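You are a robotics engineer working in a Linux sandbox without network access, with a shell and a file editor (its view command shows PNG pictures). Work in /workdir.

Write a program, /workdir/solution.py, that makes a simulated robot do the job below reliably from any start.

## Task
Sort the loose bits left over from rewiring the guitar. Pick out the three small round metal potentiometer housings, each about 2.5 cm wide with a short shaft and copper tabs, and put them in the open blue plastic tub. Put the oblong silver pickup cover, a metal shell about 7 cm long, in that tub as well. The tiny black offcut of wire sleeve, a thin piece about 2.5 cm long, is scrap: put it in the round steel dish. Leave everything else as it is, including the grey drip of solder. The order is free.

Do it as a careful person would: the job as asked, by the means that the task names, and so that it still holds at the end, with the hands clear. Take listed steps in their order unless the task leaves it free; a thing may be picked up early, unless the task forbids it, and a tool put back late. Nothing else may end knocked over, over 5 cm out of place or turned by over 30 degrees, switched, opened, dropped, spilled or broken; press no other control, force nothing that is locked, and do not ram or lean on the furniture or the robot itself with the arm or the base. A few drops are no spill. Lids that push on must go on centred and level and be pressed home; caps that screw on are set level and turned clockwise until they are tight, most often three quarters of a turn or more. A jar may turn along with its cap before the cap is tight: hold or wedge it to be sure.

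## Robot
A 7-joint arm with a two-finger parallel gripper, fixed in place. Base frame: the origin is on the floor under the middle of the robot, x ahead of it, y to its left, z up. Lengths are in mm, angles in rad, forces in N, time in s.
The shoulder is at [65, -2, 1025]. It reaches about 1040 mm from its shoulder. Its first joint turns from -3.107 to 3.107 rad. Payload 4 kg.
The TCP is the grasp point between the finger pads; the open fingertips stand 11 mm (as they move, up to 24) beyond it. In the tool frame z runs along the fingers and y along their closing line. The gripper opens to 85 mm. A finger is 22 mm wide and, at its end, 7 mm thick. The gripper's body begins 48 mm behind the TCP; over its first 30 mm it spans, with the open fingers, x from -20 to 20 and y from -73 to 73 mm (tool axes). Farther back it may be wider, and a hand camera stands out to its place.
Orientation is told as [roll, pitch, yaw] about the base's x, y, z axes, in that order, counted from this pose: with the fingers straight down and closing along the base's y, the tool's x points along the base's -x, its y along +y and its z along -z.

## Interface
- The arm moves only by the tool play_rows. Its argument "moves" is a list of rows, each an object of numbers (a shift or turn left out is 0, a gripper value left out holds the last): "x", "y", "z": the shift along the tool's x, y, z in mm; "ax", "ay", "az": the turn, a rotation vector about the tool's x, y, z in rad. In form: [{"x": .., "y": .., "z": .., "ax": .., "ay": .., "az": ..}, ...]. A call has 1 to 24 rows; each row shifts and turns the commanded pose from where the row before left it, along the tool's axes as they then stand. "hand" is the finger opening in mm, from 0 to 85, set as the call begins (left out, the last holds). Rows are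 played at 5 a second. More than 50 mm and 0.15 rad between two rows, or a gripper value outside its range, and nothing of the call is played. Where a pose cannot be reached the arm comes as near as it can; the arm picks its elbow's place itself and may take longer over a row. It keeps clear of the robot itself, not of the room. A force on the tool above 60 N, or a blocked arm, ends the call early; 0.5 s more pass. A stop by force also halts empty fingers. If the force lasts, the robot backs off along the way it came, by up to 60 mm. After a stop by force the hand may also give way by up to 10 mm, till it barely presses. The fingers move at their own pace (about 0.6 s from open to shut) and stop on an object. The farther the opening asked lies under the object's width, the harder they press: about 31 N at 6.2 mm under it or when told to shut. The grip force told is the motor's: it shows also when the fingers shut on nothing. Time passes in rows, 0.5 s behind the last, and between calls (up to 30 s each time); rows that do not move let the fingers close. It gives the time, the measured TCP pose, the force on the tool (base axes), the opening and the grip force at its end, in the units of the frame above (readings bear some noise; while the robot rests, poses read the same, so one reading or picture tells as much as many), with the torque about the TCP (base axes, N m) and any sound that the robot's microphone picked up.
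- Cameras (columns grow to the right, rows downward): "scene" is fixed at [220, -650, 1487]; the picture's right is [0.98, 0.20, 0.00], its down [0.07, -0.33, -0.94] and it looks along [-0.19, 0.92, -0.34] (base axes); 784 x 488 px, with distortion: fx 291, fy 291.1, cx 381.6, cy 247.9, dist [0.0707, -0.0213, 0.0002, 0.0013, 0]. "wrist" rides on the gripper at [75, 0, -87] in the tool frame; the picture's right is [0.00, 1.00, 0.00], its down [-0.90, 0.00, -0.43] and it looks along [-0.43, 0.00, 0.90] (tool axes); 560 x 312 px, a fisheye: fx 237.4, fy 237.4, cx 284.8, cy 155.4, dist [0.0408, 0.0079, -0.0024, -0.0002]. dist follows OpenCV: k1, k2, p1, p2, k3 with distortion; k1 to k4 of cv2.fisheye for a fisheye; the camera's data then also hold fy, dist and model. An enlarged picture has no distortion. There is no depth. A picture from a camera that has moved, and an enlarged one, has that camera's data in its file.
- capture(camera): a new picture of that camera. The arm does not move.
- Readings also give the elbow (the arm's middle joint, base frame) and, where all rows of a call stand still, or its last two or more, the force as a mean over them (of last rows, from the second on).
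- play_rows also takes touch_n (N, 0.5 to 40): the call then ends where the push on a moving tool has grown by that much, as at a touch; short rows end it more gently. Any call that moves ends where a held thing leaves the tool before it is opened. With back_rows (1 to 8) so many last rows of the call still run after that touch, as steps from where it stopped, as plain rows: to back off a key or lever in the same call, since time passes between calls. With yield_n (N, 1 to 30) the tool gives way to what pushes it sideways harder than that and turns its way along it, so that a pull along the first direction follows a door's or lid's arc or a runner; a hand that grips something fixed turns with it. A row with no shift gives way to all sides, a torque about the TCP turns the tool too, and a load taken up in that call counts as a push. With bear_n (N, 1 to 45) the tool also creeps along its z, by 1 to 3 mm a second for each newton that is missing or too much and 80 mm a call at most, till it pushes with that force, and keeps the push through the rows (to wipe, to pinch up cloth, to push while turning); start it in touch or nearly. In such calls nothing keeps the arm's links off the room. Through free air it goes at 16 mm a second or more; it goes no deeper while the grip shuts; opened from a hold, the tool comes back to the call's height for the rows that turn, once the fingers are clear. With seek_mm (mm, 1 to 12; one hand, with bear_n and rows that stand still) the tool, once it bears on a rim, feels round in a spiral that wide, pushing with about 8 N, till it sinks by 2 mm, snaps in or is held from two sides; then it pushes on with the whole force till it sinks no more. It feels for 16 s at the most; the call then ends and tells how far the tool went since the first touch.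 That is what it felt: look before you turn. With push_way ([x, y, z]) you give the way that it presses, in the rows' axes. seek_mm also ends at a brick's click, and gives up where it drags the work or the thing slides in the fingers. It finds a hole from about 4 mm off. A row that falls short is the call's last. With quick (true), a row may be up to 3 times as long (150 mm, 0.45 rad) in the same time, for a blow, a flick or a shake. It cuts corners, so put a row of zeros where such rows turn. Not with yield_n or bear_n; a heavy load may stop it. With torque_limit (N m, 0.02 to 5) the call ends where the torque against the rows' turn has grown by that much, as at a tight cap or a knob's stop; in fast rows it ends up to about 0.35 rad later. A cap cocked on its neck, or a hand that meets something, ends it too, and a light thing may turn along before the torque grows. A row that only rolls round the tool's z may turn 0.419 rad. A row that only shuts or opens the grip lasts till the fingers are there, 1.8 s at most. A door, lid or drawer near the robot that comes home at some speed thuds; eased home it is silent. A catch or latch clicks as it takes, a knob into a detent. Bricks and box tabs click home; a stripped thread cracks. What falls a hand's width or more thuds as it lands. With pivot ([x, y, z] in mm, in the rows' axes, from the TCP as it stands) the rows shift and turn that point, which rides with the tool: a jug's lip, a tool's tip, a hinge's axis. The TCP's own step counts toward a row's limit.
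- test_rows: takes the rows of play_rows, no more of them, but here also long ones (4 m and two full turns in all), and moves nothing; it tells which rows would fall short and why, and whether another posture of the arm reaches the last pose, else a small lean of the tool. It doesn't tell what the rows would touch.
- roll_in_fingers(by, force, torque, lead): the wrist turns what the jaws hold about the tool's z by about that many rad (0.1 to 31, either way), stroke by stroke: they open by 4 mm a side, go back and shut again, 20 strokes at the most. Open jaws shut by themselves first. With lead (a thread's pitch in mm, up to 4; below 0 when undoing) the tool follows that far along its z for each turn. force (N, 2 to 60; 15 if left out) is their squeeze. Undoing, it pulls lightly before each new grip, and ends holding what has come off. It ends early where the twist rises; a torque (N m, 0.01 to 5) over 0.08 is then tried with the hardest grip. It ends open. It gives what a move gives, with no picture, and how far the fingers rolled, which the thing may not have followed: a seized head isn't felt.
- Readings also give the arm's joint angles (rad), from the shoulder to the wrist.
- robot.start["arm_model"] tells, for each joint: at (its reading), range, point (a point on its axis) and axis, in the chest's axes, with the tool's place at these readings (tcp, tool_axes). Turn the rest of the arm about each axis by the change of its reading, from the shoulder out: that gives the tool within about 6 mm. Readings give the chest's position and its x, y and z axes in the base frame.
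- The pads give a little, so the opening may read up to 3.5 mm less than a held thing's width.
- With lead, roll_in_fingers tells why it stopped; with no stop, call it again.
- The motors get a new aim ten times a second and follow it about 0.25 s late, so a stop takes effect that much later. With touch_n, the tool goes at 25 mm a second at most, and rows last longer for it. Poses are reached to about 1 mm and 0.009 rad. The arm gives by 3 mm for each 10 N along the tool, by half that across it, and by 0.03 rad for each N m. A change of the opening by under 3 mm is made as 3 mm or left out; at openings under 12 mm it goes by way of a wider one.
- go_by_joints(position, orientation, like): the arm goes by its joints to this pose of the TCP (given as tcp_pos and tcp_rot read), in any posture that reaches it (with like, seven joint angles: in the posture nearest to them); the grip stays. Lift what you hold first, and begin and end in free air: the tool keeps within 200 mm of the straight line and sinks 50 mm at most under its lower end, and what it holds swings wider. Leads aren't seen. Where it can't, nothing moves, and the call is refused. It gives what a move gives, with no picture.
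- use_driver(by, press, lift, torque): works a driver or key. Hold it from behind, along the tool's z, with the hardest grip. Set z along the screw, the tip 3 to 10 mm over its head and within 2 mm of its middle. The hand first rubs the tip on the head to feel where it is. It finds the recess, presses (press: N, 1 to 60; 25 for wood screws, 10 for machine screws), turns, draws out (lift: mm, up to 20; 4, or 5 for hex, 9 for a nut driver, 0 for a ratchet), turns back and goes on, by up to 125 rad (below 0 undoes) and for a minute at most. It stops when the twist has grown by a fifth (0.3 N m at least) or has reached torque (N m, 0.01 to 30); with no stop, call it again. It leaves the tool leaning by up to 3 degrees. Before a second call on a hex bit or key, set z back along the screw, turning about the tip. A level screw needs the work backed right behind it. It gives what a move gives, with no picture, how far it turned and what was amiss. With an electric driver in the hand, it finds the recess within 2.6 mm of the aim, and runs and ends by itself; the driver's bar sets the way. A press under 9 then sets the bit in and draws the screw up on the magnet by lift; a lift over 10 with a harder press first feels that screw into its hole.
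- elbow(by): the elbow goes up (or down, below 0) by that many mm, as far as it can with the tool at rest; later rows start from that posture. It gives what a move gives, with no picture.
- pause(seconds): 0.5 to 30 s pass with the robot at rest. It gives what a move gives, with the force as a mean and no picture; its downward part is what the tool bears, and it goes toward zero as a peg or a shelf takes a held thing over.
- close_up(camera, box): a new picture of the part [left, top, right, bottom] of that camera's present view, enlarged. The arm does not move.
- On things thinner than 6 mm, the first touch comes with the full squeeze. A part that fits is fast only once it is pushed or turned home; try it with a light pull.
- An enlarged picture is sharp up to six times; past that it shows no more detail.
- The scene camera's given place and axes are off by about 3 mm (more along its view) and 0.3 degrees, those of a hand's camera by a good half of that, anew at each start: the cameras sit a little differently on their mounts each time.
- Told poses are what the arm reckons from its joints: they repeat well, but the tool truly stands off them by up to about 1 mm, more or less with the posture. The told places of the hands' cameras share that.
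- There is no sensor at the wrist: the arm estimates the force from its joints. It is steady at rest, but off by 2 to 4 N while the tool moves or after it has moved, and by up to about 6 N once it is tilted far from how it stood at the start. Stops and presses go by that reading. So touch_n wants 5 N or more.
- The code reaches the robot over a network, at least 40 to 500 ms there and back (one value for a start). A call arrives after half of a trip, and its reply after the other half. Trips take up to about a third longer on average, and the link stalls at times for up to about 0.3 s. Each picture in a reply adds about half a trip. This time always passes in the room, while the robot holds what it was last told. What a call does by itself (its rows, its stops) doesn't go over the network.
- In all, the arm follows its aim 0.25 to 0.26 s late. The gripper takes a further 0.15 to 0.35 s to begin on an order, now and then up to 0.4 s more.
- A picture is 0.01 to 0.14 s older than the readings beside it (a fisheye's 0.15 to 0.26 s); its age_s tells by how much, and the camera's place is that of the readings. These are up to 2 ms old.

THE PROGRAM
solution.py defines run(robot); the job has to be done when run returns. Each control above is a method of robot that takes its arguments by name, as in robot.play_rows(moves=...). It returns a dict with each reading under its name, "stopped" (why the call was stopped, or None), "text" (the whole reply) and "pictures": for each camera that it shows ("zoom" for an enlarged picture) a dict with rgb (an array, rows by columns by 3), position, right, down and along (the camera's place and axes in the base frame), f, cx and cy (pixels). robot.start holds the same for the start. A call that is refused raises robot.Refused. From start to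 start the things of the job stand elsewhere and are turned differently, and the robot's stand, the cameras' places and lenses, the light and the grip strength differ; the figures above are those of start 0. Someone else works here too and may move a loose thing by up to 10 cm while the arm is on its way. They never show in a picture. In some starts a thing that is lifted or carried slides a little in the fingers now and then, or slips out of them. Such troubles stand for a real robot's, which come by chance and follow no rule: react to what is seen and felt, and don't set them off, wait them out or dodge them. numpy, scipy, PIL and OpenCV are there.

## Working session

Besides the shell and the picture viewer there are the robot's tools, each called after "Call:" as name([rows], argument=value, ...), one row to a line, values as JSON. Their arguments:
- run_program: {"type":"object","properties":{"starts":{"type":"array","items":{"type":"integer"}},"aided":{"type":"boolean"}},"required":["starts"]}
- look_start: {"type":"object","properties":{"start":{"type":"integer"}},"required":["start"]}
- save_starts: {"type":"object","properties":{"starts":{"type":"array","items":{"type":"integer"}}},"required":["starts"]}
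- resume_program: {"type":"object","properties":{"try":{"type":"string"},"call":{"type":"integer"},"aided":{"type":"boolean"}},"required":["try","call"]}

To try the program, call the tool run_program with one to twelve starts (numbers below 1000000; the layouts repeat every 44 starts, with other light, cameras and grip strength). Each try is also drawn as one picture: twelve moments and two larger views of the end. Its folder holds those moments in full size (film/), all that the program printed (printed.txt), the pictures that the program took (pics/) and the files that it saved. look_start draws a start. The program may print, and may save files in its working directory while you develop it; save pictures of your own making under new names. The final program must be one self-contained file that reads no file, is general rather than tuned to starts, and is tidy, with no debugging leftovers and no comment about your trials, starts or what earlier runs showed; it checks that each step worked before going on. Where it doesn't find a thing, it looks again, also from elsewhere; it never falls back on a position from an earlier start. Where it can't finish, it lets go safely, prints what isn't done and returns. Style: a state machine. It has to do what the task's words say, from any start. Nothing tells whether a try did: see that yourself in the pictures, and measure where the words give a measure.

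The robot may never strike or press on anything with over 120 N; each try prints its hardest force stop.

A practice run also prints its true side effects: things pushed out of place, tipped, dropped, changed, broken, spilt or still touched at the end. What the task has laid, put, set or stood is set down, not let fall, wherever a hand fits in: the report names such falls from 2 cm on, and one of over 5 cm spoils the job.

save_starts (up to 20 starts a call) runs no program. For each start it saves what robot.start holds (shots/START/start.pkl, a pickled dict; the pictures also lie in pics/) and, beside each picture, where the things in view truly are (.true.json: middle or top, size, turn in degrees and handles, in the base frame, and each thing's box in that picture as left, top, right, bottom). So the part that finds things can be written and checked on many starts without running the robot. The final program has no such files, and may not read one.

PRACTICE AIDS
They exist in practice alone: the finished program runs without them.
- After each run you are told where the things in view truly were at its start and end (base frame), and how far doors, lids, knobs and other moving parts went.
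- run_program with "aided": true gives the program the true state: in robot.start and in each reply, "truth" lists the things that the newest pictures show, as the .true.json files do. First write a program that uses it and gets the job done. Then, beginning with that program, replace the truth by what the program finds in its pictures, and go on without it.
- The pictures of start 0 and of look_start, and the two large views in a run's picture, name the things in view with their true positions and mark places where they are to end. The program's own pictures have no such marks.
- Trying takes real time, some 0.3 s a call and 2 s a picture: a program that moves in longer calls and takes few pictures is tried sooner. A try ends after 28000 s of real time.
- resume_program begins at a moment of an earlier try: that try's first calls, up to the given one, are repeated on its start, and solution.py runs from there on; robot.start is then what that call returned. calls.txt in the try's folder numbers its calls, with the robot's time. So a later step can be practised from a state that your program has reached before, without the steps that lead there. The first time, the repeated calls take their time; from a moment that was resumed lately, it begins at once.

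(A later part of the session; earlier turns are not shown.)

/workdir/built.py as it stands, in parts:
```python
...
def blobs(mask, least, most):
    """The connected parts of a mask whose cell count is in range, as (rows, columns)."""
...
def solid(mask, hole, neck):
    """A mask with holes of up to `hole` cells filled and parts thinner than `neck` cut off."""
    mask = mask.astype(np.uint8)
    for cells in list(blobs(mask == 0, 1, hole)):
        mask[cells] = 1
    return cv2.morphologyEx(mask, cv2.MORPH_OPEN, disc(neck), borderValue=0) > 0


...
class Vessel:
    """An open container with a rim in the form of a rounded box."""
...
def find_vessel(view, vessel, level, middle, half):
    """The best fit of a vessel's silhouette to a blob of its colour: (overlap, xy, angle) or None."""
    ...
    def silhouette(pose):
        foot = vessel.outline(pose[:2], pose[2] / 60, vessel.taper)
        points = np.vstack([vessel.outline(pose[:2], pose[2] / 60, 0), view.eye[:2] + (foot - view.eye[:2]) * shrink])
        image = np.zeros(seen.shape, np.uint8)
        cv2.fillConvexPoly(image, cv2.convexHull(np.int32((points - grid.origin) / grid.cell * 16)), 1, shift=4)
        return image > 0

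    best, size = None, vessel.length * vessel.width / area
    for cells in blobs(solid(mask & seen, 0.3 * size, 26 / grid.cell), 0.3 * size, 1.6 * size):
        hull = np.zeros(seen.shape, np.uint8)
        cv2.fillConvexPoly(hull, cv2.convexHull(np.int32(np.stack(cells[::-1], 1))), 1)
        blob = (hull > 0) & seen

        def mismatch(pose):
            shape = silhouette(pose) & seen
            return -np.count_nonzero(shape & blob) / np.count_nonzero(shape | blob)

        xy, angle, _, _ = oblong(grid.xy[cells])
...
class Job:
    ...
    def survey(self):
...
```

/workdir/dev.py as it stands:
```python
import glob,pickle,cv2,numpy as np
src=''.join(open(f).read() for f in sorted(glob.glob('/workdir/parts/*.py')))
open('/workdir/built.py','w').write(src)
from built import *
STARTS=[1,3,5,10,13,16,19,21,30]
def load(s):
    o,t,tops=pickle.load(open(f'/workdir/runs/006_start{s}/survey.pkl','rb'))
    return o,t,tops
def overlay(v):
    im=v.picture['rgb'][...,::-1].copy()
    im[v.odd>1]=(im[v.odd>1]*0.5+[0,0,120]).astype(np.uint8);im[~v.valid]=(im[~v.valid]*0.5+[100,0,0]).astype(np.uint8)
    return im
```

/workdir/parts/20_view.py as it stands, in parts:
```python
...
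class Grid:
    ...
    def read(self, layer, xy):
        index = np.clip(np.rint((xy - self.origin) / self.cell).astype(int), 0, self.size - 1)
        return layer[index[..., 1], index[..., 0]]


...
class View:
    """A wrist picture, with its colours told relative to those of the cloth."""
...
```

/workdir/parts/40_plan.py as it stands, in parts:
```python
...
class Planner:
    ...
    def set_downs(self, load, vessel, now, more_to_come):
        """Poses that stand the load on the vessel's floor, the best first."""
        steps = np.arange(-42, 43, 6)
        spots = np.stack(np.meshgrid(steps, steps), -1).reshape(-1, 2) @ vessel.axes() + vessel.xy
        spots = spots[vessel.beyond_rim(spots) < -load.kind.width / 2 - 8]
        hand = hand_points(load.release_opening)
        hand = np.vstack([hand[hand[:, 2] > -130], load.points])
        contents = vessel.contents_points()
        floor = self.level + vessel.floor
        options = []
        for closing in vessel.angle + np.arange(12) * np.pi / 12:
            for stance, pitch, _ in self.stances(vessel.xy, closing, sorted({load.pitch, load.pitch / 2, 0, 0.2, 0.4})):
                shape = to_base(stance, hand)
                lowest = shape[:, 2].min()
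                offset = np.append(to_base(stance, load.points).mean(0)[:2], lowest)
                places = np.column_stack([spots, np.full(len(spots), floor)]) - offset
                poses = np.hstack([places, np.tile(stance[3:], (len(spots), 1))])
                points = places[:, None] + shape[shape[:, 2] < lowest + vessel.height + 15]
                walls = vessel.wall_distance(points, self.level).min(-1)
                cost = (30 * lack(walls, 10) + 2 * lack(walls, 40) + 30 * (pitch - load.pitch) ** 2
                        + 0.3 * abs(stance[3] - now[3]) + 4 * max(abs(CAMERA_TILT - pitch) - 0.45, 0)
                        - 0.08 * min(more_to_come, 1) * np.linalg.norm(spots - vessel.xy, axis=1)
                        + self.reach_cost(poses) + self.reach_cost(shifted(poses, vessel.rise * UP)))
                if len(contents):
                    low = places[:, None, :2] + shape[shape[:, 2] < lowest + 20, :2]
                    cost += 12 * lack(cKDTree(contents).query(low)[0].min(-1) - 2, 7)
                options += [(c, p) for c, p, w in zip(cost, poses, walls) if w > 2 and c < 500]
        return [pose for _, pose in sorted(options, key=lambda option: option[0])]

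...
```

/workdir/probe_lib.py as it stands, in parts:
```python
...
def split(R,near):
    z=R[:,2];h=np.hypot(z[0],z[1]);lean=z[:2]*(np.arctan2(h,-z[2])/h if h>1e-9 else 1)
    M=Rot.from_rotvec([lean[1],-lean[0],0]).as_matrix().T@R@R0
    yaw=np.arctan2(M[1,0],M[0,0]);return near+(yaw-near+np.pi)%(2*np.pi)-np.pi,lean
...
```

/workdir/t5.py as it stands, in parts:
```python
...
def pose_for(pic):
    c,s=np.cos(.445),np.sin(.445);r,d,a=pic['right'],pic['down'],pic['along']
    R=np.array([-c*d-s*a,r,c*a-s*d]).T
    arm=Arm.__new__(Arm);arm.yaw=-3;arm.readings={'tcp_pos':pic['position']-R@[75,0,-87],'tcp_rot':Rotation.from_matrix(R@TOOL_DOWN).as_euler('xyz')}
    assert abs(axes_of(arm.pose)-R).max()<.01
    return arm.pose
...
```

```bash
cd /workdir && cat parts/60_job.py; cat t5.py
```

```text
# ---------------------------------------------------------------- the job

SURVEY = ((440, 100), (630, 40), (780, 100), (740, 280), (570, 280), (410, 390))
WIDER_SURVEY = ((380, 540), (540, 470), (500, 200), (660, 180), (700, -120), (520, -120), (380, 230))
SURVEY_BOX = [160, 0, 410, 250]
STEREO_STEP = 45


class Job:
    """The state machine: each state is a method that returns the next state, or None at the end."""

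    def __init__(self, robot):
        self.arm = Arm(robot)
        self.vessels = {"tub": Vessel("tub", 150, 100, 20, 45, 3, 2), "dish": Vessel("dish", 150, 150, 75, 42, 12, 2)}
        self.level = self.room = self.planner = None
        self.loose = []
        self.sorted = dict.fromkeys(KINDS, 0)
        self.tries = dict.fromkeys(KINDS, 0)
        self.bit = self.grasp = self.load = self.spot = None

    # ---- helpers

    def travel(self, goal, opening=None, then=()):
        """Goes to a pose by the clearest path that the arm can follow, and from which it can go on."""
        now = self.arm.pose
        width = self.arm.opening if opening is None else opening
        for waypoints in self.planner.paths(now, goal, width, self.load)[:12:3]:
            if self.arm.can_follow([*waypoints, *then]):
                log("path", [w.round(1).tolist() for w in waypoints])
                options = {} if opening is None else {"hand": float(opening)}
                return self.arm.follow(waypoints, 40 if self.load is None else 30, **options)
        log("no path")
        return False

    def press_down(self, pose, lead_in, force):
        """Goes down through a pose till something is felt; tells how far over the pose that was."""
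        arm = self.arm
        if arm.follow([shifted(pose, lead_in * UP)], 20, touch_n=force + 4):
            arm.follow([shifted(pose, -8 * UP)], 1.5, touch_n=force)
        log("press", (arm.pose - pose).round(2), arm.readings["wrist_force"], arm.readings["stopped"])
        return arm.pose[2] - pose[2]

    def gather(self, sightings):
        """Groups sightings by place; returns the best of each group that lies on the bench itself."""
        groups = []
        for sighting in sorted(sightings, key=lambda s: s.misfit):
            near = [group for group in groups if np.linalg.norm(group[0].xy - sighting.xy) < 12]
            near[0].append(sighting) if near else groups.append([sighting])
        groups.sort(key=lambda group: -sum(2 - s.misfit for s in group))
        errors = [height_error(group, self.level) for group in groups]
        return [group[0] for group, error in zip(groups, errors) if error is not None and abs(error) < 10]

    # ---- states

    def prepare(self):
        self.arm.set_fingers(85)
        return self.survey if self.arm.go_home() else None

    def survey(self):
        arm, pairs, zooms = self.arm, [], []
        for stop in SURVEY:
            pose = arm.overview(stop)
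            arm.follow([shifted(pose, (-STEREO_STEP, 0, 0))])
            first = arm.look()
            arm.follow([pose])
            pairs.append((first, arm.look()))
            zooms.append(arm.look(SURVEY_BOX))
        self.level = float(np.median([bench_level(a, b)[0] for a, b in zip(zooms, zooms[1:4])]))
        self.room = Room(self.level)
        for pair in pairs:
            self.room.add(*pair)
        for vessel in self.vessels.values():
            fits = [find_vessel(view, vessel, self.level, view.eye[:2], 400) for _, view in pairs]
            _, vessel.xy, vessel.angle = max((fit for fit in fits if fit), key=lambda fit: fit[0])
            log(vessel.name, vessel.xy.round(), round(vessel.angle, 2))
        self.room.settle(self.vessels.values())
        self.planner = Planner(arm.shoulder, self.room, list(self.vessels.values()))
        for kind in KINDS:
            sightings = [s for view in zooms for s in find_bits(view, kind, self.level, view.aim(self.level), 300)]
            self.loose += self.gather(sightings)[:kind.count]
        log("level", self.level, [(b.kind.name[:6], b.xy.round().tolist()) for b in self.loose])
        return self.choose

    def choose(self):
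        if not self.loose:
            return self.park
        self.bit = self.loose.pop(0)
        return self.inspect

    def inspect(self):
        arm, bit = self.arm, self.bit
        self.travel(arm.overview(bit.xy - 80 * heading(bearing(bit.xy - arm.shoulder[:2]))), 85)
        view = arm.look_at(np.append(bit.xy, self.level), 140)
        found = [s for s in find_bits(view, bit.kind, self.level, bit.xy, 150)
                 if all(np.linalg.norm(s.xy - other.xy) > 15 for other in self.loose)]
        if not found:
            log("not found")
            return self.choose
        self.bit = min(found, key=lambda s: s.misfit + np.linalg.norm(s.xy - bit.xy) / 100)
        self.view = view
        return self.approach

    def approach(self):
        arm, kind = self.arm, self.bit.kind
        for grasp in self.planner.grasps(self.bit, self.view, self.level)[:20:4]:
            log("grasp", kind.name, self.bit.xy.round(1), round(grasp.cost, 1), grasp.pose.round(2), grasp.opening)
            if self.travel(drawn_back(grasp.pose, APPROACH), grasp.opening, [grasp.pose]):
                break
        else:
            return self.choose
        view = arm.look_at(np.append(self.bit.xy, self.level), 70)
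        found = [s for s in find_bits(view, kind, self.level, self.bit.xy, 70) if np.linalg.norm(s.xy - self.bit.xy) < 8]
        if not found:
            log("moved?")
            self.tries[kind] += 1
            return self.inspect if self.tries[kind] < 4 else self.choose
        log("near", found[0].xy.round(1), round(found[0].misfit, 2))
        grasp.pose[:2] += found[0].xy - self.bit.xy
        self.bit = grasp.bit = found[0]
        self.grasp = grasp
        return self.pick

    def pick(self):
        arm, grasp = self.arm, self.grasp
        arm.follow([drawn_back(grasp.pose, 30)], 20)
        early = self.press_down(grasp.pose, 7, 6)
        pushing = max(arm.readings["wrist_force"][2], 0)
        floor = self.level + early + 0.3 * pushing
        rise = FINGER_GAP + tip_reach(grasp.width) - tip_reach(grasp.opening)
        arm.follow([shifted(grasp.pose, (floor - self.level + rise) * UP)])
        log("eased", (arm.pose - grasp.pose).round(2), arm.readings["wrist_force"], "floor", round(floor, 1))
        arm.set_fingers(0)
        log("shut", arm.readings["finger_gap"], arm.readings["gripper_force"], arm.readings["wrist_force"])
        self.load = Load(grasp, arm.pose, floor)
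        arm.follow([shifted(arm.pose, 10 * UP), drawn_back(shifted(arm.pose, 10 * UP), APPROACH - 10)], 15)
        log("lifted", arm.readings["finger_gap"], arm.readings["gripper_force"])
        arm.look_at(to_base(arm.pose, self.load.points).mean(0), 45)
        return self.carry

    def carry(self):
        arm, load = self.arm, self.load
        vessel = self.vessels[load.kind.home]
        more = sum(kind.count - self.sorted[kind] for kind in KINDS if kind.home == vessel.name) - 1
        for _ in range(4):
            for spot in self.planner.set_downs(load, vessel, arm.pose, more)[:60:15]:
                if self.travel(shifted(spot, vessel.rise * UP), None, [spot]) or arm.readings["stopped"]:
                    break
            if arm.readings["stopped"]:
                log("lost?", arm.readings["text"])
                self.load = None
                arm.look()
                return self.choose
            view = arm.look()
            fit = find_vessel(view, vessel, self.level, vessel.xy, 220)
            log("vessel", fit, arm.readings["finger_gap"], arm.readings["joint angles"], arm.readings["elbow"])
            if fit is None:
                arm.follow([drawn_back(arm.pose, 100)], 30)
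                fit = find_vessel(arm.look(), vessel, self.level, vessel.xy, 220)
                log("vessel high", fit)
                if fit is None:
                    break
            shift, turn = fit[1] - vessel.xy, wrap(fit[2] - vessel.angle, np.pi) * (vessel.length > vessel.width)
            vessel.xy, vessel.angle = fit[1], vessel.angle + turn
            if np.linalg.norm(shift) < 10 and abs(turn) < 0.06:
                spot = shifted(spot, (*shift, 0))
                break
        self.spot = spot
        return self.set_down

    def set_down(self):
        arm, load = self.arm, self.load
        vessel = self.vessels[load.kind.home]
        arm.follow([shifted(self.spot, vessel.rise * UP)], 30)
        self.press_down(self.spot, 8, 6)
        arm.follow([shifted(arm.pose, (0.5 + 0.3 * max(arm.readings["wrist_force"][2], 0)) * UP)])
        arm.look()
        vessel.contents.append((to_base(arm.pose, load.points)[:, :2] - vessel.xy) @ vessel.axes().T)
        arm.set_fingers(load.release_opening)
        self.load = None
        place = to_base(arm.pose, load.points).mean(0)
        arm.follow([shifted(arm.pose, vessel.rise * UP)], 15)
        arm.follow([drawn_back(arm.pose, 50)], hand=85)
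        arm.look_at(place, 110)
        self.sorted[load.kind] += 1
        return self.choose

    def park(self):
        self.travel(self.arm.overview((430, 370)), 85)
        self.arm.look(SURVEY_BOX)
        self.travel(self.arm.overview((520, 200)), 85)
        return None


RECORDS = []


def record(*things):
    RECORDS.append((STATE[0], *things))


STATE = [""]
LOG = []


def log(*things):
    LOG.append(" ".join(map(str, things)))


def run(robot):
    np.set_printoptions(suppress=True, linewidth=200, legacy="1.25")
    job = Job(robot)
    state = job.prepare
    try:
        while state:
            STATE[0] = state.__name__
            log("==", state.__name__, job.arm.readings["clock"], len(RECORDS))
            state = state()
    finally:
        import pickle
        pickle.dump(RECORDS, open("records.pkl", "wb"))
        open("log.txt", "w").write("\n".join(LOG) + "\n")
from dev import *
import time
def pose_for(pic):
    c,s=np.cos(.445),np.sin(.445);r,d,a=pic['right'],pic['down'],pic['along']
    R=np.array([-c*d-s*a,r,c*a-s*d]).T
    arm=Arm.__new__(Arm);arm.yaw=-3;arm.readings={'tcp_pos':pic['position']-R@[75,0,-87],'tcp_rot':Rotation.from_matrix(R@TOOL_DOWN).as_euler('xyz')}
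    assert abs(axes_of(arm.pose)-R).max()<.01
    return arm.pose
np.set_printoptions(suppress=True)
for s in (19,27):
    o=pickle.load(open(f'runs/007_start{s}/survey.pkl','rb'))
    vs=[View(p,pose_for(p),85) for p in o]
    level=760;r=Room(level)
    for i in range(0,18,3): r.add(vs[i],vs[i+1])
    ves={"tub": Vessel("tub", 150, 100, 20, 45, 3, 2), "dish": Vessel("dish", 150, 150, 75, 42, 12, 2)}
    for v in ves.values(): _,v.xy,v.angle=find_vessel(vs[16],v,level,vs[16].eye[:2],400)
    r.settle(ves.values());P=Planner(np.array([60,0,1025.]),r,list(ves.values()))
    j=Job.__new__(Job);j.level=level;more=4
    for k in KINDS:
        ss=[(x,v) for v in vs[2::3] for x in find_bits(v,k,level,v.aim(level),300)]
        for b in j.gather([x for x,v in ss])[:k.count]:
            t0=time.time();g=P.grasps(b,[v for x,v in ss if x is b][0],level)[0];t1=time.time()
            L=Load(g,g.pose,level);v=ves[k.home];more-=1
            sp=P.set_downs(L,v,g.pose,max(more,0))[0];t2=time.time()
            pa=P.paths(drawn_back(g.pose,65),shifted(sp,60*UP),g.width,L)[0];t3=time.time()
            v.contents.append((to_base(sp,L.points)[:,:2]-v.xy)@v.axes().T)
            print(k.name[:6],b.xy.round(),round(g.cost,1),g.pose.round(2),g.opening,'->',v.contents[-1].mean(0).round(),sp[3:].round(2),[p[:3].round() for p in pa[:-1]],np.diff([t0,t1,t2,t3]).round(1))
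```

```bash
cd /workdir && sed -i 's/cost = (30 \* lack(walls, 10) + 2 \* lack(walls, 40)/cost = (30 * lack(walls, 8) + 2 * lack(walls, 40)/; s/- 0.08 \* min(more_to_come, 1)/- 0.15 * min(more_to_come, 1)/' parts/40_plan.py && cat > t6.py <<'E'
from dev import *
exec(open('t5.py').read().split('np.set_printoptions')[0].split('import time')[1])
o=pickle.load(open(f'runs/007_start27/survey.pkl','rb'))
vs=[View(p,pose_for(p),85) for p in o]
ves={"tub": Vessel("tub", 150, 100, 20, 45, 3, 2), "dish": Vessel("dish", 150, 150, 75, 42, 12, 2)}
for v in ves.values():
    for i,w in enumerate(vs): print(v.name,i,find_vessel(w,v,760,w.eye[:2],400))
cv2.imwrite('m1.png',np.vstack([np.hstack([vs[i].picture['rgb'][...,::-1],overlay(vs[i])]) for i in (1,13,16)]))
E
python3 t6.py | grep -v None
```

```text
tub 12 (np.float64(0.9459492140266021), array([327.72783156, 624.91908107]), np.float64(4.748130576435826))
tub 13 (np.float64(0.9506333609565526), array([325.65778465, 625.73669172]), np.float64(1.573039657583225))
tub 15 (np.float64(0.9727726300784034), array([326.66077018, 621.61786078]), np.float64(4.716288699787871))
tub 16 (np.float64(0.9676124567474048), array([327.60430098, 620.87315423]), np.float64(1.5746159263574382))
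tub 17 (np.float64(0.9854793561931421), array([326.83652192, 623.02304802]), np.float64(1.592851298848611))
dish 1 (np.float64(0.9618637780086067), array([348.41995888, 356.71398009]), np.float64(2.650414010540383))
dish 15 (np.float64(0.9727029003168414), array([346.83508799, 354.07394099]), np.float64(2.50577161173068))
dish 17 (np.float64(0.973124163930439), array([347.06474022, 353.23220486]), np.float64(1.5505441084306992))
```

View /workdir/m1.png

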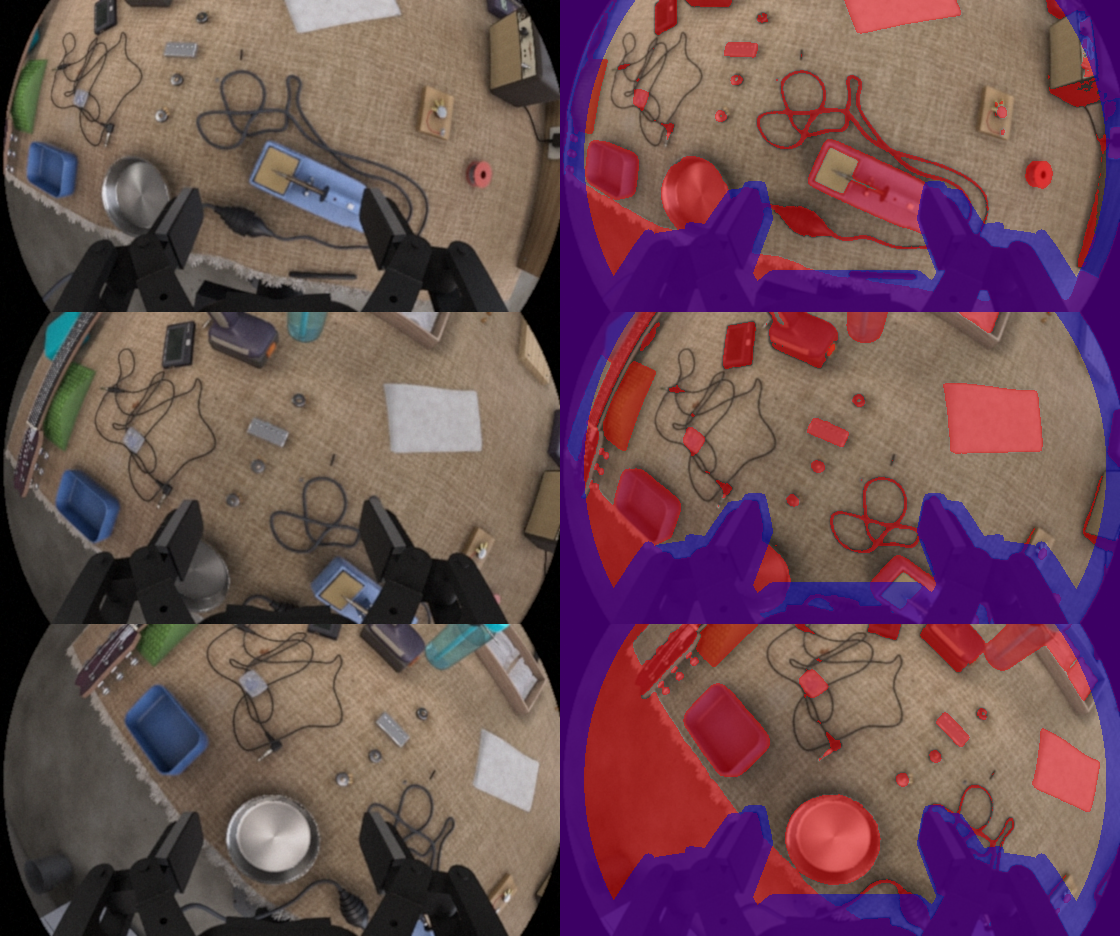

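```bash
cd /workdir && python3 - <<'E'
import re
p='parts/30_find.py';s=open(p).read()
s=s.replace("""    for cells in blobs(solid(mask & seen, 0.3 * size, 26 / grid.cell), 0.3 * size, 1.6 * size):
""","""    masks = [solid(mask & seen, hole * size, neck / grid.cell) for hole, neck in ((0.3, 26), (0.02, 26), (0.3, 75))]
    for cells in (cells for mask in masks for cells in blobs(mask, 0.3 * size, 1.6 * size)):
""")
open(p,'w').write(s)
p='parts/60_job.py';s=open(p).read()
s=s.replace("fits = [find_vessel(view, vessel, self.level, view.eye[:2], 400) for _, view in pairs]","fits = [find_vessel(view, vessel, self.level, view.eye[:2], 300) for view in [*pairs[0], *pairs[-1], zooms[-1]]]")
open(p,'w').write(s)
E
time python3 t6.py | grep -v None; python3 -c "import dev" && cp built.py solution.py
```

```text
tub 12 (np.float64(0.9459492140266021), array([327.72783156, 624.91908107]), np.float64(4.748130576435826))
tub 13 (np.float64(0.9506333609565526), array([325.65778465, 625.73669172]), np.float64(1.573039657583225))
tub 15 (np.float64(0.9727726300784034), array([326.66077018, 621.61786078]), np.float64(4.716288699787871))
tub 16 (np.float64(0.9676124567474048), array([327.60430098, 620.87315423]), np.float64(1.5746159263574382))
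tub 17 (np.float64(0.9854793561931421), array([326.83652192, 623.02304802]), np.float64(1.592851298848611))
dish 0 (np.float64(0.96174529454901), array([346.37038626, 356.28652121]), np.float64(2.68708358519026))
dish 1 (np.float64(0.9618637780086067), array([348.41995888, 356.71398009]), np.float64(2.650414010540383))
dish 12 (np.float64(0.9357038480272771), array([187.82272709, 664.70354463]), np.float64(3.235543340832252))
dish 15 (np.float64(0.9734653949620934), array([346.73614163, 353.73674671]), np.float64(2.4443374943075713))
dish 16 (np.float64(0.9706346317194515), array([345.99966276, 354.4857118 ]), np.float64(2.1515433789593534))
dish 17 (np.float64(0.9774785801713586), array([346.57558521, 352.86534321]), np.float64(0.844878305435522))
real	0m5.224s
user	0m5.325s
sys	0m0.361s
```

Call:
run_program(starts=[44,45,47])

```text
start 44: the program ran to its end; ended at 321 s after 228 calls; force stops 0; side effects: extension was pushed out of place; picture: runs/008_start44/film.png
truly, at the start (base frame, mm): spare pot middle [731.0, 254.0, 770.0], turned -8.0 degrees; parts tub middle [380.0, 520.0, 782.0], turned -90.0 degrees; spare pot middle [687.0, 198.0, 770.0], turned 111.0 degrees; spare pot middle [647.0, 270.0, 770.0], turned -25.0 degrees; pickup cover middle [790.0, 205.0, 767.0], turned 52.0 degrees; steel parts dish middle [400.0, 250.0, 781.0], turned 180.0 degrees; soldering iron middle [496.0, -78.0, 835.0], turned -11.0 degrees; soldering stand middle [499.0, -64.0, 804.0], turned 169.0 degrees; marker pen middle [340.0, -127.0, 766.0], turned -172.0 degrees; dry tip sponge middle [514.0, 11.0, 811.0], turned 169.0 degrees; marker pen cap middle [334.0, -81.0, 767.0], turned -172.0 degrees; soldering iron plug middle [410.0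, 20.0, 783.0], turned -10.0 degrees; soldering iron cord middle [547.0, -52.0, 767.0]; extension socket middle [418.0, 65.0, 783.0], turned -10.0 degrees; wiring jig middle [690.0, -260.0, 777.0], turned 180.0 degrees; solder reel middle [593.0, -398.0, 773.0], turned 180.0 degrees
truly, at the end (base frame, mm): spare pot middle [403.0, 509.0, 779.0], turned -75.0 degrees; parts tub middle [380.0, 520.0, 782.0], turned -90.0 degrees; spare pot middle [379.0, 477.0, 774.0], turned 166.0 degrees; spare pot middle [379.0, 509.0, 774.0], turned -3.0 degrees; pickup cover middle [380.0, 547.0, 771.0], turned 15.0 degrees; steel parts dish middle [400.0, 250.0, 781.0], turned 180.0 degrees; dry tip sponge middle [514.0, 11.0, 811.0], turned 169.0 degrees; drill chuck middle [818.0, 316.0, 958.0], turned to 0.0 degrees (shut 0.0, open 360.0); angled jack plug middle [493.0, 376.0, 766.0], turned 85.0 degrees; extension socket middle [352.0, 101.0, 783.0], turned 5.0 degrees; drill clutch ring middle [818.0, 349.0, 958.0], turned to 0.0 degrees (shut 0.0, open 180.0); soldering iron plug middle [356.0, 56.0, 783.0], turned 5.0 degrees; drill trigger middle [817.0, 383.0, 911.0], slid to -0.0 (shut 0.0, open 7.0); soldering iron middle [496.0, -78.0, 835.0], turned -11.0 degrees; soldering iron cord middle [542.0, -45.0, 767.0]; soldering stand middle [499.0, -64.0, 804.0], turned 169.0 degrees
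truly, parts that move: drill chuck turns from 0 (shut) to 360 (open) degrees: 0 at the start, 0 to 0 on the way, 0 at the end; soldering iron switch slides from 0 (shut) to 8 (open) mm: 0 at the start, 0 to 0 on the way, 0 at the end; drill clutch ring turns from 0 (shut) to 180 (open) degrees: 0 at the start, 0 to 0 on the way, 0 at the end; drill trigger slides from 0 (shut) to 7 (open) mm: -0 at the start, -0 to -0 on the way, -0 at the end; drill battery release latch turns from 0 (shut) to 12 (open) degrees: -0 at the start, -0 to -0 on the way, -0 at the end; fourth string tuning peg turns from 0 (shut) to 360 (open) degrees: 0 at the start, 0 to 0 on the way, 0 at the end; fifth string tuning peg turns from 0 (shut) to 360 (open) degrees: 0 at the start, 0 to 0 on the way, 0 at the end; sixth string tuning peg turns from 0 (shut) to 360 (open) degrees: 0 at the start, 0 to 0 on the way, 0 at the end

start 45: the program ran to its end; ended at 194 s after 152 calls; force stops 0; side effects: none; picture: runs/008_start45/film.png
truly, at the start (base frame, mm): spare pot middle [656.0, 257.0, 770.0], turned -85.0 degrees; parts tub middle [330.0, 520.0, 782.0], turned -90.0 degrees; spare pot middle [520.0, 216.0, 770.0], turned -7.0 degrees; spare pot middle [664.0, 131.0, 770.0], turned 87.0 degrees; pickup cover middle [597.0, 216.0, 767.0], turned 51.0 degrees; steel parts dish middle [350.0, 250.0, 781.0], turned 180.0 degrees; dry tip sponge middle [464.0, 12.0, 811.0], turned 169.0 degrees; soldering iron middle [447.0, -78.0, 835.0], turned -11.0 degrees; extension socket middle [368.0, 65.0, 783.0], turned -10.0 degrees; soldering iron plug middle [360.0, 21.0, 783.0], turned -10.0 degrees; soldering stand middle [449.0, -64.0, 804.0], turned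 169.0 degrees; soldering iron cord middle [497.0, -52.0, 767.0]; marker pen cap middle [284.0, -81.0, 767.0], turned -172.0 degrees; drill chuck middle [768.0, 317.0, 958.0], turned to 0.0 degrees (shut 0.0, open 360.0); marker pen middle [290.0, -127.0, 766.0], turned -172.0 degrees
truly, at the end (base frame, mm): spare pot middle [367.0, 504.0, 773.0], turned -110.0 degrees; parts tub middle [330.0, 520.0, 782.0], turned -90.0 degrees; spare pot middle [520.0, 216.0, 770.0], turned -7.0 degrees; spare pot middle [332.0, 511.0, 774.0], turned 5.0 degrees; pickup cover middle [328.0, 547.0, 771.0], turned 45.0 degrees; steel parts dish middle [350.0, 250.0, 781.0], turned 180.0 degrees; drill chuck middle [768.0, 317.0, 958.0], turned to 0.0 degrees (shut 0.0, open 360.0); drill clutch ring middle [768.0, 349.0, 958.0], turned to 0.0 degrees (shut 0.0, open 180.0); solder drip middle [593.0, 158.0, 761.0], turned -180.0 degrees; dry tip sponge middle [464.0, 12.0, 811.0], turned 169.0 degrees; drill trigger middle [767.0, 384.0, 911.0], slid to -0.0 (shut 0.0, open 7.0); angled jack plug middle [443.0, 376.0, 766.0], turned 85.0 degrees; extension socket middle [368.0, 65.0, 783.0], turned -10.0 degrees; cordless drill middle [767.0, 408.0, 889.0], turned 1.0 degrees; soldering iron plug middle [360.0, 21.0, 783.0], turned -10.0 degrees; bottle cap middle [851.0, 289.0, 864.0], turned 180.0 degrees
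truly, parts that move: drill chuck turns from 0 (shut) to 360 (open) degrees: 0 at the start, 0 to 0 on the way, 0 at the end; soldering iron switch slides from 0 (shut) to 8 (open) mm: 0 at the start, 0 to 0 on the way, 0 at the end; drill clutch ring turns from 0 (shut) to 180 (open) degrees: 0 at the start, 0 to 0 on the way, 0 at the end; drill trigger slides from 0 (shut) to 7 (open) mm: -0 at the start, -0 to -0 on the way, -0 at the end; drill battery release latch turns from 0 (shut) to 12 (open) degrees: -0 at the start, -0 to -0 on the way, -0 at the end; tuner power key slides from 0 (shut) to 2 (open) mm: -0 at the start, -0 to -0 on the way, -0 at the end; sixth string tuning peg turns from 0 (shut) to 360 (open) degrees: 0 at the start, 0 to 0 on the way, 0 at the end; fifth string tuning peg turns from 0 (shut) to 360 (open) degrees: 0 at the start, 0 to 0 on the way, 0 at the end

start 47: the program ran to its end; ended at 215 s after 159 calls; force stops 0; side effects: pickup cover was let fall 3 cm into its place; picture: runs/008_start47/film.png
truly, at the start (base frame, mm): spare pot middle [530.0, 360.0, 770.0], turned 180.0 degrees; parts tub middle [330.0, 620.0, 782.0], turned -90.0 degrees; spare pot middle [545.0, 295.0, 770.0], turned 39.0 degrees; spare pot middle [699.0, 250.0, 770.0], turned -24.0 degrees; pickup cover middle [779.0, 255.0, 767.0], turned -101.0 degrees; steel parts dish middle [350.0, 350.0, 781.0], turned 180.0 degrees; soldering iron middle [447.0, 22.0, 835.0], turned -11.0 degrees; soldering stand middle [449.0, 36.0, 804.0], turned 169.0 degrees; dry tip sponge middle [464.0, 111.0, 811.0], turned 169.0 degrees; soldering iron cord middle [497.0, 48.0, 767.0]; wiring jig middle [640.0, -160.0, 777.0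], turned 180.0 degrees; soldering iron plug middle [360.0, 120.0, 783.0], turned -10.0 degrees; marker pen middle [290.0, -27.0, 766.0], turned -172.0 degrees; extension socket middle [368.0, 165.0, 783.0], turned -10.0 degrees; marker pen cap middle [284.0, 19.0, 767.0], turned -172.0 degrees; solder reel middle [543.0, -298.0, 773.0], turned 180.0 degrees
truly, at the end (base frame, mm): spare pot middle [331.0, 661.0, 774.0], turned 177.0 degrees; parts tub middle [330.0, 620.0, 782.0], turned -90.0 degrees; spare pot middle [351.0, 635.0, 774.0], turned -37.0 degrees; spare pot middle [667.0, 259.0, 770.0], turned -58.0 degrees; pickup cover middle [776.0, 238.0, 767.0], turned -98.0 degrees; sleeve offcut middle [349.0, 368.0, 776.0], turned 95.0 degrees; steel parts dish middle [350.0, 350.0, 781.0], turned 180.0 degrees; dry tip sponge middle [464.0, 111.0, 811.0], turned 169.0 degrees; solder drip middle [593.0, 258.0, 761.0], turned -180.0 degrees; soldering iron middle [447.0, 22.0, 835.0], turned -11.0 degrees; extension socket middle [368.0, 165.0, 783.0], turned -10.0 degrees; soldering iron plug middle [360.0, 120.0, 783.0], turned -10.0 degrees; soldering stand middle [449.0, 36.0, 804.0], turned 169.0 degrees; soldering iron cord middle [497.0, 48.0, 767.0]; drill chuck middle [768.0, 417.0, 958.0], turned to 0.0 degrees (shut 0.0, open 360.0); drill clutch ring middle [768.0, 449.0, 958.0], turned to 0.0 degrees (shut 0.0, open 180.0)
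truly, parts that move: soldering iron switch slides from 0 (shut) to 8 (open) mm: 0 at the start, 0 to 0 on the way, 0 at the end; amplifier power switch turns from -22 (shut) to 22 (open) degrees: -22 at the start, -22 to -22 on the way, -22 at the end; drill chuck turns from 0 (shut) to 360 (open) degrees: 0 at the start, 0 to 0 on the way, 0 at the end; drill clutch ring turns from 0 (shut) to 180 (open) degrees: 0 at the start, 0 to 0 on the way, 0 at the end; drill trigger slides from 0 (shut) to 7 (open) mm: -0 at the start, -0 to -0 on the way, -0 at the end; drill battery release latch turns from 0 (shut) to 12 (open) degrees: -0 at the start, -0 to -0 on the way, -0 at the end; drill direction switch slides from -4 (shut) to 4 (open) mm: -4 at the start, -4 to -4 on the way, -4 at the end; fifth string tuning peg turns from 0 (shut) to 360 (open) degrees: 0 at the start, 0 to 0 on the way, 0 at the end
```

```bash
cd /workdir && cut -c1-260 runs/008_start44/log.txt; ls runs/008_start44
```

```text
== prepare 0.0 0
== survey 9.5 0
tub [380. 519.] 1.57
dish [401. 252.] 2.71
level 757.5 [('pickup', [791.0, 206.0]), ('potent', [647.0, 271.0]), ('potent', [687.0, 198.0]), ('potent', [731.0, 255.0]), ('sleeve', [689.0, 127.0])]
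== choose 39.4 18
== inspect 39.4 18
path [[713.9, 184.6, 1060.0, -2.9, 0.4, 0.1]]
== approach 48.9 19
grasp pickup cover [790.5 205.1] 3.4 [786.33 199.64 782.06  -2.22   0.38   0.5 ] 42.0
path [[763.3, 169.4, 834.8, -2.2, 0.4, 0.5]]
near [790.  206.1] 0.03
== pick 52.8 20
stopped stopped in row 9: the force on the tool changed by as much as was asked; the commanded pose now lies on the row's line, as far along as the tool got [786.4  200.3  784.2   -2.22   0.38   0.5 ] [-3.1, 0.2, -0.1]
press [ 0.5  -0.32  2.14  0.    0.    0.  ] [-3.1, 0.2, -0.1] stopped in row 9: the force on the tool changed by as much as was asked; the commanded pose now lies on the row's line, as far along as the tool got
eased [0.3  0.48 4.34 0.   0.   0.  ] [-2.0, 0.5, -1.1] floor 759.6
shut 29.2 34.6 [-1.9, -0.5, -0.2]
lifted 29.2 35.5
== carry 65.3 21
path [[502.4, 359.0, 854.4, -2.2, 0.4, 0.5], [378.2, 542.8, 854.4, -2.9, 0.4, 0.1]]
vessel None 29.2 [0.799, 0.927, -0.763, 1.391, 1.126, 1.073, -1.623] [298.1, 234.8, 1280.9]
vessel high (0.901764095468696, array([380.41910921, 522.21429518]), 1.5791102420449883)
== set_down 75.1 23
stopped stopped in row 6: the force on the tool changed by as much as was asked; the commanded pose now lies on the row's line, as far along as the tool got [378.2  545.8  798.2   -2.88   0.39   0.11] [-0.4, -0.2, -0.1]
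press [-0.32  0.23  3.76 -0.    0.    0.  ] [-0.4, -0.2, -0.1] stopped in row 6: the force on the tool changed by as much as was asked; the commanded pose now lies on the row's line, as far along as the tool got
== choose 91.4 25
== inspect 91.4 25
path [[574.2, 237.1, 1060.0, -2.7, 0.4, 0.2]]
== approach 96.0 26
grasp potentiometer housing [647.4 270.1] 0.6 [646.11 267.24 782.54  -1.98   0.1    0.23] 36.5
path [[639.7, 252.5, 845.5, -2.0, 0.1, 0.2]]
near [646.6 271. ] 0.05
== pick 100.1 27
stopped stopped in row 8: the force on the tool changed by as much as was asked; the commanded pose now lies on the row's line, as far along as the tool got [645.8  268.3  784.8   -1.98   0.1    0.23] [-1.7, -0.1, 1.5]
press [ 0.42  0.18  2.26 -0.    0.   -0.  ] [-1.7, -0.1, 1.5] stopped in row 8: the force on the tool changed by as much as was asked; the commanded pose now lies on the row's line, as far along as the tool got
eased [-0.18  0.08  4.66  0.   -0.    0.  ] [-1.1, -0.4, -0.9] floor 760.2
shut 24.0 34.8 [-1.2, -0.3, -0.9]
lifted 24.0 35.0
== carry 112.2 28
path [[380.6, 483.6, 849.3, -1.6, 0.0, 0.0]]
vessel (0.9622842531429789, array([378.0529186 , 553.65073132]), 1.5749163283381378) 24.0 [0.518, 1.094, -1.117, 1.246, 0.965, 1.347, -0.009] [387.0, 176.2, 1223.0]
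path [[378.1, 515.0, 849.3, -1.6, 0.0, 0.0]]
vessel None 24.0 [0.599, 1.126, -1.098, 1.119, 0.955, 1.388, 0.026] [377.1, 205.0, 1211.0]
vessel high (0.9502966169632836, array([380.03235872, 519.26802704]), 1.5730128935790115)
path [[380.0, 480.7, 849.3, -1.6, 0.0, 0.0]]
vessel (0.9547177759056444, array([379.55432035, 550.81461326]), 1.558689041255163) 24.0 [0.513, 1.082, -1.103, 1.257, 0.944, 1.333, 0.002] [386.1, 172.9, 1227.1]
path [[379.0, 512.2, 849.3, -1.6, 0.0, 0.0]]
vessel None 24.0 [0.593, 1.122, -1.1, 1.127, 0.958, 1.389, 0.009] [376.8, 202.9, 1212.0]
vessel high (0.9664866581956798, array([378.51887249, 520.53889448]), 4.714441158285462)
== set_down 133.0 34
stopped stopped in row 8: the force on the tool changed by as much as was asked; the commanded pose now lies on the row's line, as far along as the tool got [378.9  512.2  793.6   -1.58   0.    -0.  ] [-0.3, -0.1, -0.4]
press [-0.07 -0.01  4.28  0.    0.   -0.  ] [-0.3, -0.1, -0.4] stopped in row 8: the force on the tool changed by as much as was asked; the commanded pose now lies on the row's line, as far along as the tool got
== choose 148.7 36
== inspect 148.7 36
path [[610.7, 173.5, 1060.0, -2.8, 0.4, 0.1]]
== approach 153.8 37
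grasp potentiometer housing [686.7 198.3] 0.5 [683.74 197.25 782.54  -2.79   0.23   0.09] 36.5
path [[668.7, 191.6, 845.5, -2.8, 0.2, 0.1]]
near [686.8 198.4] 0.07
== pick 157.5 38
stopped stopped in row 7: the force on the tool changed by as much as was asked; the commanded pose now lies on the row's line, as far along as the tool got [684.6  197.6  784.7   -2.79   0.23   0.09] [-0.9, 0.8, 0.5]
press [ 0.73  0.33  2.16 -0.   -0.    0.  ] [-0.9, 0.8, 0.5] stopped in row 7: the force on the tool changed by as much as was asked; the commanded pose now lies on the row's line, as far along as the tool got
eased [-0.47 -0.47  4.46  0.    0.    0.01] [-0.8, 1.2, 0.2] floor 759.8
shut 24.0 34.8 [-0.8, 1.2, 0.2]
lifted 24.0 35.0
== carry 169.6 39
path [[378.9, 479.4, 851.2, -1.8, 0.0, 0.0]]
vessel (0.936951316839585, array([380.55268507, 545.97042466]), 1.5703163162156482) 24.0 [0.536, 1.037, -1.011, 1.267, 0.869, 1.281, -0.236] [374.1, 176.1, 1243.0]
path [[380.8, 504.9, 851.2, -1.8, 0.0, 0.0]]
vessel None 24.0 [0.597, 1.075, -1.009, 1.155, 0.874, 1.335, -0.209] [367.9, 200.1, 1230.0]
vessel high (0.942923076923077, array([379.49754129, 520.23162552]), 4.713433778435931)
path [[379.8, 479.1, 851.2, -1.8, 0.0, 0.0]]
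vessel None 24.0 [0.531, 1.044, -1.028, 1.26, 0.874, 1.295, -0.232] [375.9, 175.0, 1241.1]
vessel high (0.95830797321972, array([378.50293469, 520.03613503]), 1.5730347325920293)
== set_down 187.0 44
stopped stopped in row 8: the force on the tool changed by as much as was asked; the commanded pose now lies on the row's line, as far along as the tool got [379.3  479.4  793.5   -1.83   0.01   0.  ] [1.3, 0.4, 0.7]
press [0.45 0.45 2.31 0.   0.01 0.  ] [1.3, 0.4, 0.7] stopped in row 8: the force on the tool changed by as much as was asked; the commanded pose now lies on the row's line, as far along as the tool got
== choose 202.9 46
== inspect 202.9 46
path [[656.3, 226.8, 1060.0, -2.8, 0.4, 0.2]]
== approach 207.3 47
grasp potentiometer housing [731.  254.4] 4.4 [728.41 248.55 782.62  -1.99   0.25   0.57] 36.5
path [[712.9, 213.8, 835.3, -2.0, 0.3, 0.6]]
near [731.1 255.3] 0.04
== pick 211.6 48
stopped stopped in row 8: the force on the tool changed by as much as was asked; the commanded pose now lies on the row's line, as far along as the tool got [728.5  248.9  784.7   -1.99   0.26   0.58] [-3.4, -0.4, -0.9]
press [-0.02 -0.61  2.08  0.    0.    0.  ] [-3.4, -0.4, -0.9] stopped in row 8: the force on the tool changed by as much as was asked; the commanded pose now lies on the row's line, as far along as the tool got
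eased [-0.12  0.59  3.78 -0.    0.   -0.01] [-0.9, 2.1, -0.8] floor 759.6
shut 22.8 35.4 [-0.9, 2.2, -0.8]
lifted 22.8 34.8
== carry 223.9 49
path [[553.2, 364.7, 846.4, -2.0, 0.3, 0.6], [391.5, 508.4, 846.4, -3.1, 0.6, 0.0]]
vessel None 22.8 [1.351, 0.803, 0.115, 1.546, 0.794, 0.761, -1.85] [132.0, 295.0, 1316.0]
vessel high (0.8818913480885312, array([380.54330107, 519.77230405]), 1.574067678376784)
== set_down 233.3 51
short [ 0.66  0.35  6.22  0.   -0.    0.01] [1.358, 0.885, 0.141, 1.559, 0.831, 0.675, -1.93]
press [ 0.66  0.35 14.22  0.   -0.    0.01] [-0.1, -2.0, 7.3] None
short [-0.7  -0.6  -3.5  -0.   -0.   -0.01] [1.332, 0.787, 0.098, 1.525, 0.773, 0.787, -1.815]
== choose 247.2 53
== inspect 247.2 53
path [[610.3, 111.0, 1060.0, -2.9, 0.4, 0.1]]
== approach 252.4 54
grasp sleeve offcut [688.1 126.1] 20.8 [688.86 125.88 782.7   -3.39   0.24  -0.06] 35.0
path [[673.3, 129.8, 845.7, -3.4, 0.2, -0.1]]
near [687.9 125.8] 0.63
== pick 256.0 55
stopped stopped in row 8: the force on the tool changed by as much as was asked; the commanded pose now lies on the row's line, as far along as the tool got [688.5  125.5  785.    -3.38   0.24  -0.06] [0.4, -0.7, -0.2]
press [-0.17 -0.11  2.3   0.   -0.   -0.  ] [0.4, -0.7, -0.2] stopped in row 8: the force on the tool changed by as much as was asked; the commanded pose now lies on the row's line, as far along as the tool got
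eased [ 0.03 -0.41  3.7   0.    0.    0.01] [-0.9, -0.4, -1.2] floor 759.8
shut 22.0 34.5 [-1.0, -0.3, -1.1]
lifted 22.0 35.0
== carry 267.9 56
path [[412.5, 246.8, 843.3, -3.6, 0.2, -0.1]]
vessel (0.9490002897710809, array([297.73977831,  65.08119166]), 3.3874765535168714) 22.0 [0.991, 0.52, 0.298, 1.97, 0.152, 0.583, -1.29] [179.9, 174.1, 1388.9]
test would fall short: row 9, 10 (row 9: joint 4 at its end (1 is at the shoulder); short by 29.0 mm and 0.0 rad; no clear posture reaches the last pose from here; it does with the tool turned by [-0.227, 0.105, -0.07] rad about the base axes)
test would fall short: row 9, 10 (row 9: joint 4 at its end (1 is at the shoulder); short by 29.0 mm and 0.0 rad; no clear posture reaches the last pose from here; it does with the tool turned by [-0.227, 0.105, -0.07] rad about the base axes)
test would fall short: row 10, 11 (row 10: joint 4 at its end (1 is at the shoulder); short by 29.0 mm and 0.0 rad; no clear posture reaches the last pose from here; it does with the tool turned by [-0.227, 0.105, -0.07] rad about the base axes)
test would fall short: row 10, 11 (row 10: joint 4 at its end (1 is at the shoulder); short by 29.0 mm and 0.0 rad; no clear posture reaches the last pose from here; it does with the tool turned by [-0.227, 0.105, -0.07] rad about the base axes)
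no path
test would fall short: row 7, 8, 9 (row 7: joint 4 at its end (1 is at the shoulder); short by 28.0 mm and 0.07 rad; no clear posture reaches the last pose from here; it does with the tool turned by [-0.192, 0.175, -0.052] rad about the base axes)
test would fall short: row 8, 9, 10, 11 (row 8: joint 4 at its end (1 is at the shoulder); short by 6.0 mm and 0.0 rad; no clear posture reaches the last pose from here; it does with the tool turned by [-0.192, 0.175, -0.052] rad about the base axes)
test would fall short: row 8, 9, 10, 11 (row 8: joint 4 at its end (1 is at the shoulder); short by 8.0 mm and 0.017 rad; no clear posture reaches the last pose from here; it does with the tool turned by [-0.192, 0.175, -0.052] rad about the base axes)
test would fall short: row 11, 12, 13 (row 11: joint 4 at its end (1 is at the shoulder); short by 12.0 mm and 0.105 rad; no clear posture reaches the last pose from here; it does with the tool turned by [-0.192, 0.175, -0.052] rad about the base axes)
no path
test would fall short: row 9, 10 (row 9: joint 4 at its end (1 is at the shoulder); short by 6.0 mm and 0.0 rad; no clear posture reaches the last pose from here; it does with the tool turned by [-0.244, -0.087, -0.035] rad about the base axes)
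test would fall short: row 9, 10 (row 9: joint 4 at its end (1 is at the shoulder); short by 6.0 mm and 0.0 rad; no clear posture reaches the last pose from here; it does with the tool turned by [-0.244, -0.087, -0.035] rad about the base axes)
test would fall short: row 11 (row 11: joint 4 at its end (1 is at the shoulder); short by 20.0 mm and 0.0 rad; no clear posture reaches the last pose from here; it does with the tool turned by [-0.244, -0.087, -0.035] rad about the base axes)
test would fall short: row 10, 11 (row 10: joint 4 at its end (1 is at the shoulder); short by 6.0 mm and 0.0 rad; no clear posture reaches the last pose from here; it does with the tool turned by [-0.244, -0.087, -0.035] rad about the base axes)
no path
test would fall short: row 10 (row 10: joint 4 at its end (1 is at the shoulder); short by 20.0 mm and 0.0 rad; no clear posture reaches the last pose from here; it does with the tool turned by [-0.262, -0.017, -0.035] rad about the base axes)
test would fall short: row 10 (row 10: joint 4 at its end (1 is at the shoulder); short by 20.0 mm and 0.0 rad; no clear posture reaches the last pose from here; it does with the tool turned by [-0.262, -0.017, -0.035] rad about the base axes)
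test would fall short: row 13 (row 13: joint 4 at its end (1 is at the shoulder); short by 20.0 mm and 0.0 rad; no clear posture reaches the last pose from here; it does with the tool turned by [-0.262, -0.017, -0.035] rad about the base axes)
test would fall short: row 8 (row 8: joint 4 at its end (1 is at the shoulder); short by 11.0 mm and 0.0 rad; no clear posture reaches the last pose from here; it does with the tool turned by [-0.262, -0.017, -0.035] rad about the base axes)
no path
vessel None 22.0 [0.991, 0.52, 0.298, 1.97, 0.152, 0.583, -1.29] [179.9, 174.1, 1388.9]
vessel high (0.9601623017336776, array([399.5446528 , 249.70896402]), 3.3849837584537594)
path [[411.3, 244.0, 843.3, -3.6, 0.2, -0.1]]
vessel (0.9501027296742002, array([299.31488444,  63.46639261]), 3.202183922657414) 22.0 [0.99, 0.511, 0.3, 1.997, 0.159, 0.557, -1.293] [178.9, 171.0, 1390.9]
test would fall short: row 9, 10 (row 9: joint 4 at its end (1 is at the shoulder); short by 20.0 mm and 0.0 rad; no clear posture reaches the last pose from here; it does with the tool turned by [-0.227, 0.105, -0.07] rad about the base axes)
test would fall short: row 9, 10 (row 9: joint 4 at its end (1 is at the shoulder); short by 20.0 mm and 0.0 rad; no clear posture reaches the last pose from here; it does with the tool turned by [-0.227, 0.105, -0.07] rad about the base axes)
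test would fall short: row 9, 10 (row 9: joint 4 at its end (1 is at the shoulder); short by 20.0 mm and 0.0 rad; no clear posture reaches the last pose from here; it does with the tool turned by [-0.227, 0.105, -0.07] rad about the base axes)
test would fall short: row 9, 10 (row 9: joint 4 at its end (1 is at the shoulder); short by 20.0 mm and 0.0 rad; no clear posture reaches the last pose from here; it does with the tool turned by [-0.227, 0.105, -0.07] rad about the base axes)
no path
test would fall short: row 7, 8, 9 (row 7: joint 4 at its end (1 is at the shoulder); short by 27.0 mm and 0.07 rad; no clear posture reaches the last pose from here; it does with the tool turned by [-0.192, 0.175, -0.052] rad about the base axes)
test would fall short: row 9, 10, 11 (row 9: joint 4 at its end (1 is at the shoulder); short by 18.0 mm and 0.0 rad; no clear posture reaches the last pose from here; it does with the tool turned by [-0.192, 0.175, -0.052] rad about the base axes)
test would fall short: row 8, 9, 10 (row 8: joint 4 at its end (1 is at the shoulder); short by 23.0 mm and 0.0 rad; no clear posture reaches the last pose from here; it does with the tool turned by [-0.192, 0.175, -0.052] rad about the base axes)
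test would fall short: row 11, 12, 13 (row 11: joint 4 at its end (1 is at the shoulder); short by 20.0 mm and 0.0 rad; no clear posture reaches the last pose from here; it does with the tool turned by [-0.192, 0.175, -0.052] rad about the base axes)
no path
test would fall short: row 10 (row 10: joint 4 at its end (1 is at the shoulder); short by 10.0 mm and 0.0 rad; no clear posture reaches the last pose from here; it does with the tool turned by [-0.244, -0.087, -0.035] rad about the base axes)
test would fall short: row 10 (row 10: joint 4 at its end (1 is at the shoulder); short by 10.0 mm and 0.0 rad; no clear posture reaches the last pose from here; it does with the tool turned by [-0.244, -0.087, -0.035] rad about the base axes)
test would fall short: row 11 (row 11: joint 4 at its end (1 is at the shoulder); short by 10.0 mm and 0.0 rad; no clear posture reaches the last pose from here; it does with the tool turned by [-0.244, -0.087, -0.035] rad about the base axes)
test would fall short: row 11 (row 11: joint 4 at its end (1 is at the shoulder); short by 10.0 mm and 0.0 rad; no clear posture reaches the last pose from here; it does with the tool turned by [-0.244, -0.087, -0.035] rad about the base axes)
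no path
test would fall short: row 10 (row 10: joint 4 at its end (1 is at the shoulder); short by 10.0 mm and 0.0 rad; no clear posture reaches the last pose from here; it does with the tool turned by [-0.262, -0.035, -0.035] rad about the base axes)
test would fall short: row 10 (row 10: joint 4 at its end (1 is at the shoulder); short by 10.0 mm and 0.0 rad; no clear posture reaches the last pose from here; it does with the tool turned by [-0.262, -0.035, -0.035] rad about the base axes)
test would fall short: row 11 (row 11: joint 4 at its end (1 is at the shoulder); short by 10.0 mm and 0.0 rad; no clear posture reaches the last pose from here; it does with the tool turned by [-0.262, -0.035, -0.035] rad about the base axes)
test would fall short: row 13 (row 13: joint 4 at its end (1 is at the shoulder); short by 10.0 mm and 0.0 rad; no clear posture reaches the last pose from here; it does with the tool turned by [-0.262, -0.035, -0.035] rad about the base axes)
no path
vessel None 22.0 [0.99, 0.511, 0.3, 1.997, 0.159, 0.557, -1.293] [178.9, 171.0, 1390.9]
vessel high (0.9757900572907041, array([399.58809931, 249.32839654]), 3.1404371449839825)
== set_down 297.5 62
short [ 1.77  0.37  8.41 -0.   -0.    0.  ] [-0.435, 1.045, -1.497, 2.532, 1.389, 1.288, -2.738]
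press [ 1.77  0.37 16.41 -0.   -0.    0.  ] [0.6, -0.5, -1.6] None
== choose 312.2 64
== park 312.2 64
path [[430.0, 370.0, 1060.0, -2.4, 0.3, 0.3]]
path [[520.0, 200.0, 1060.0, -2.7, 0.4, 0.2]]
calls.txt
film
film.png
log.txt
pics
printed.txt
records.pkl
solution.py
```

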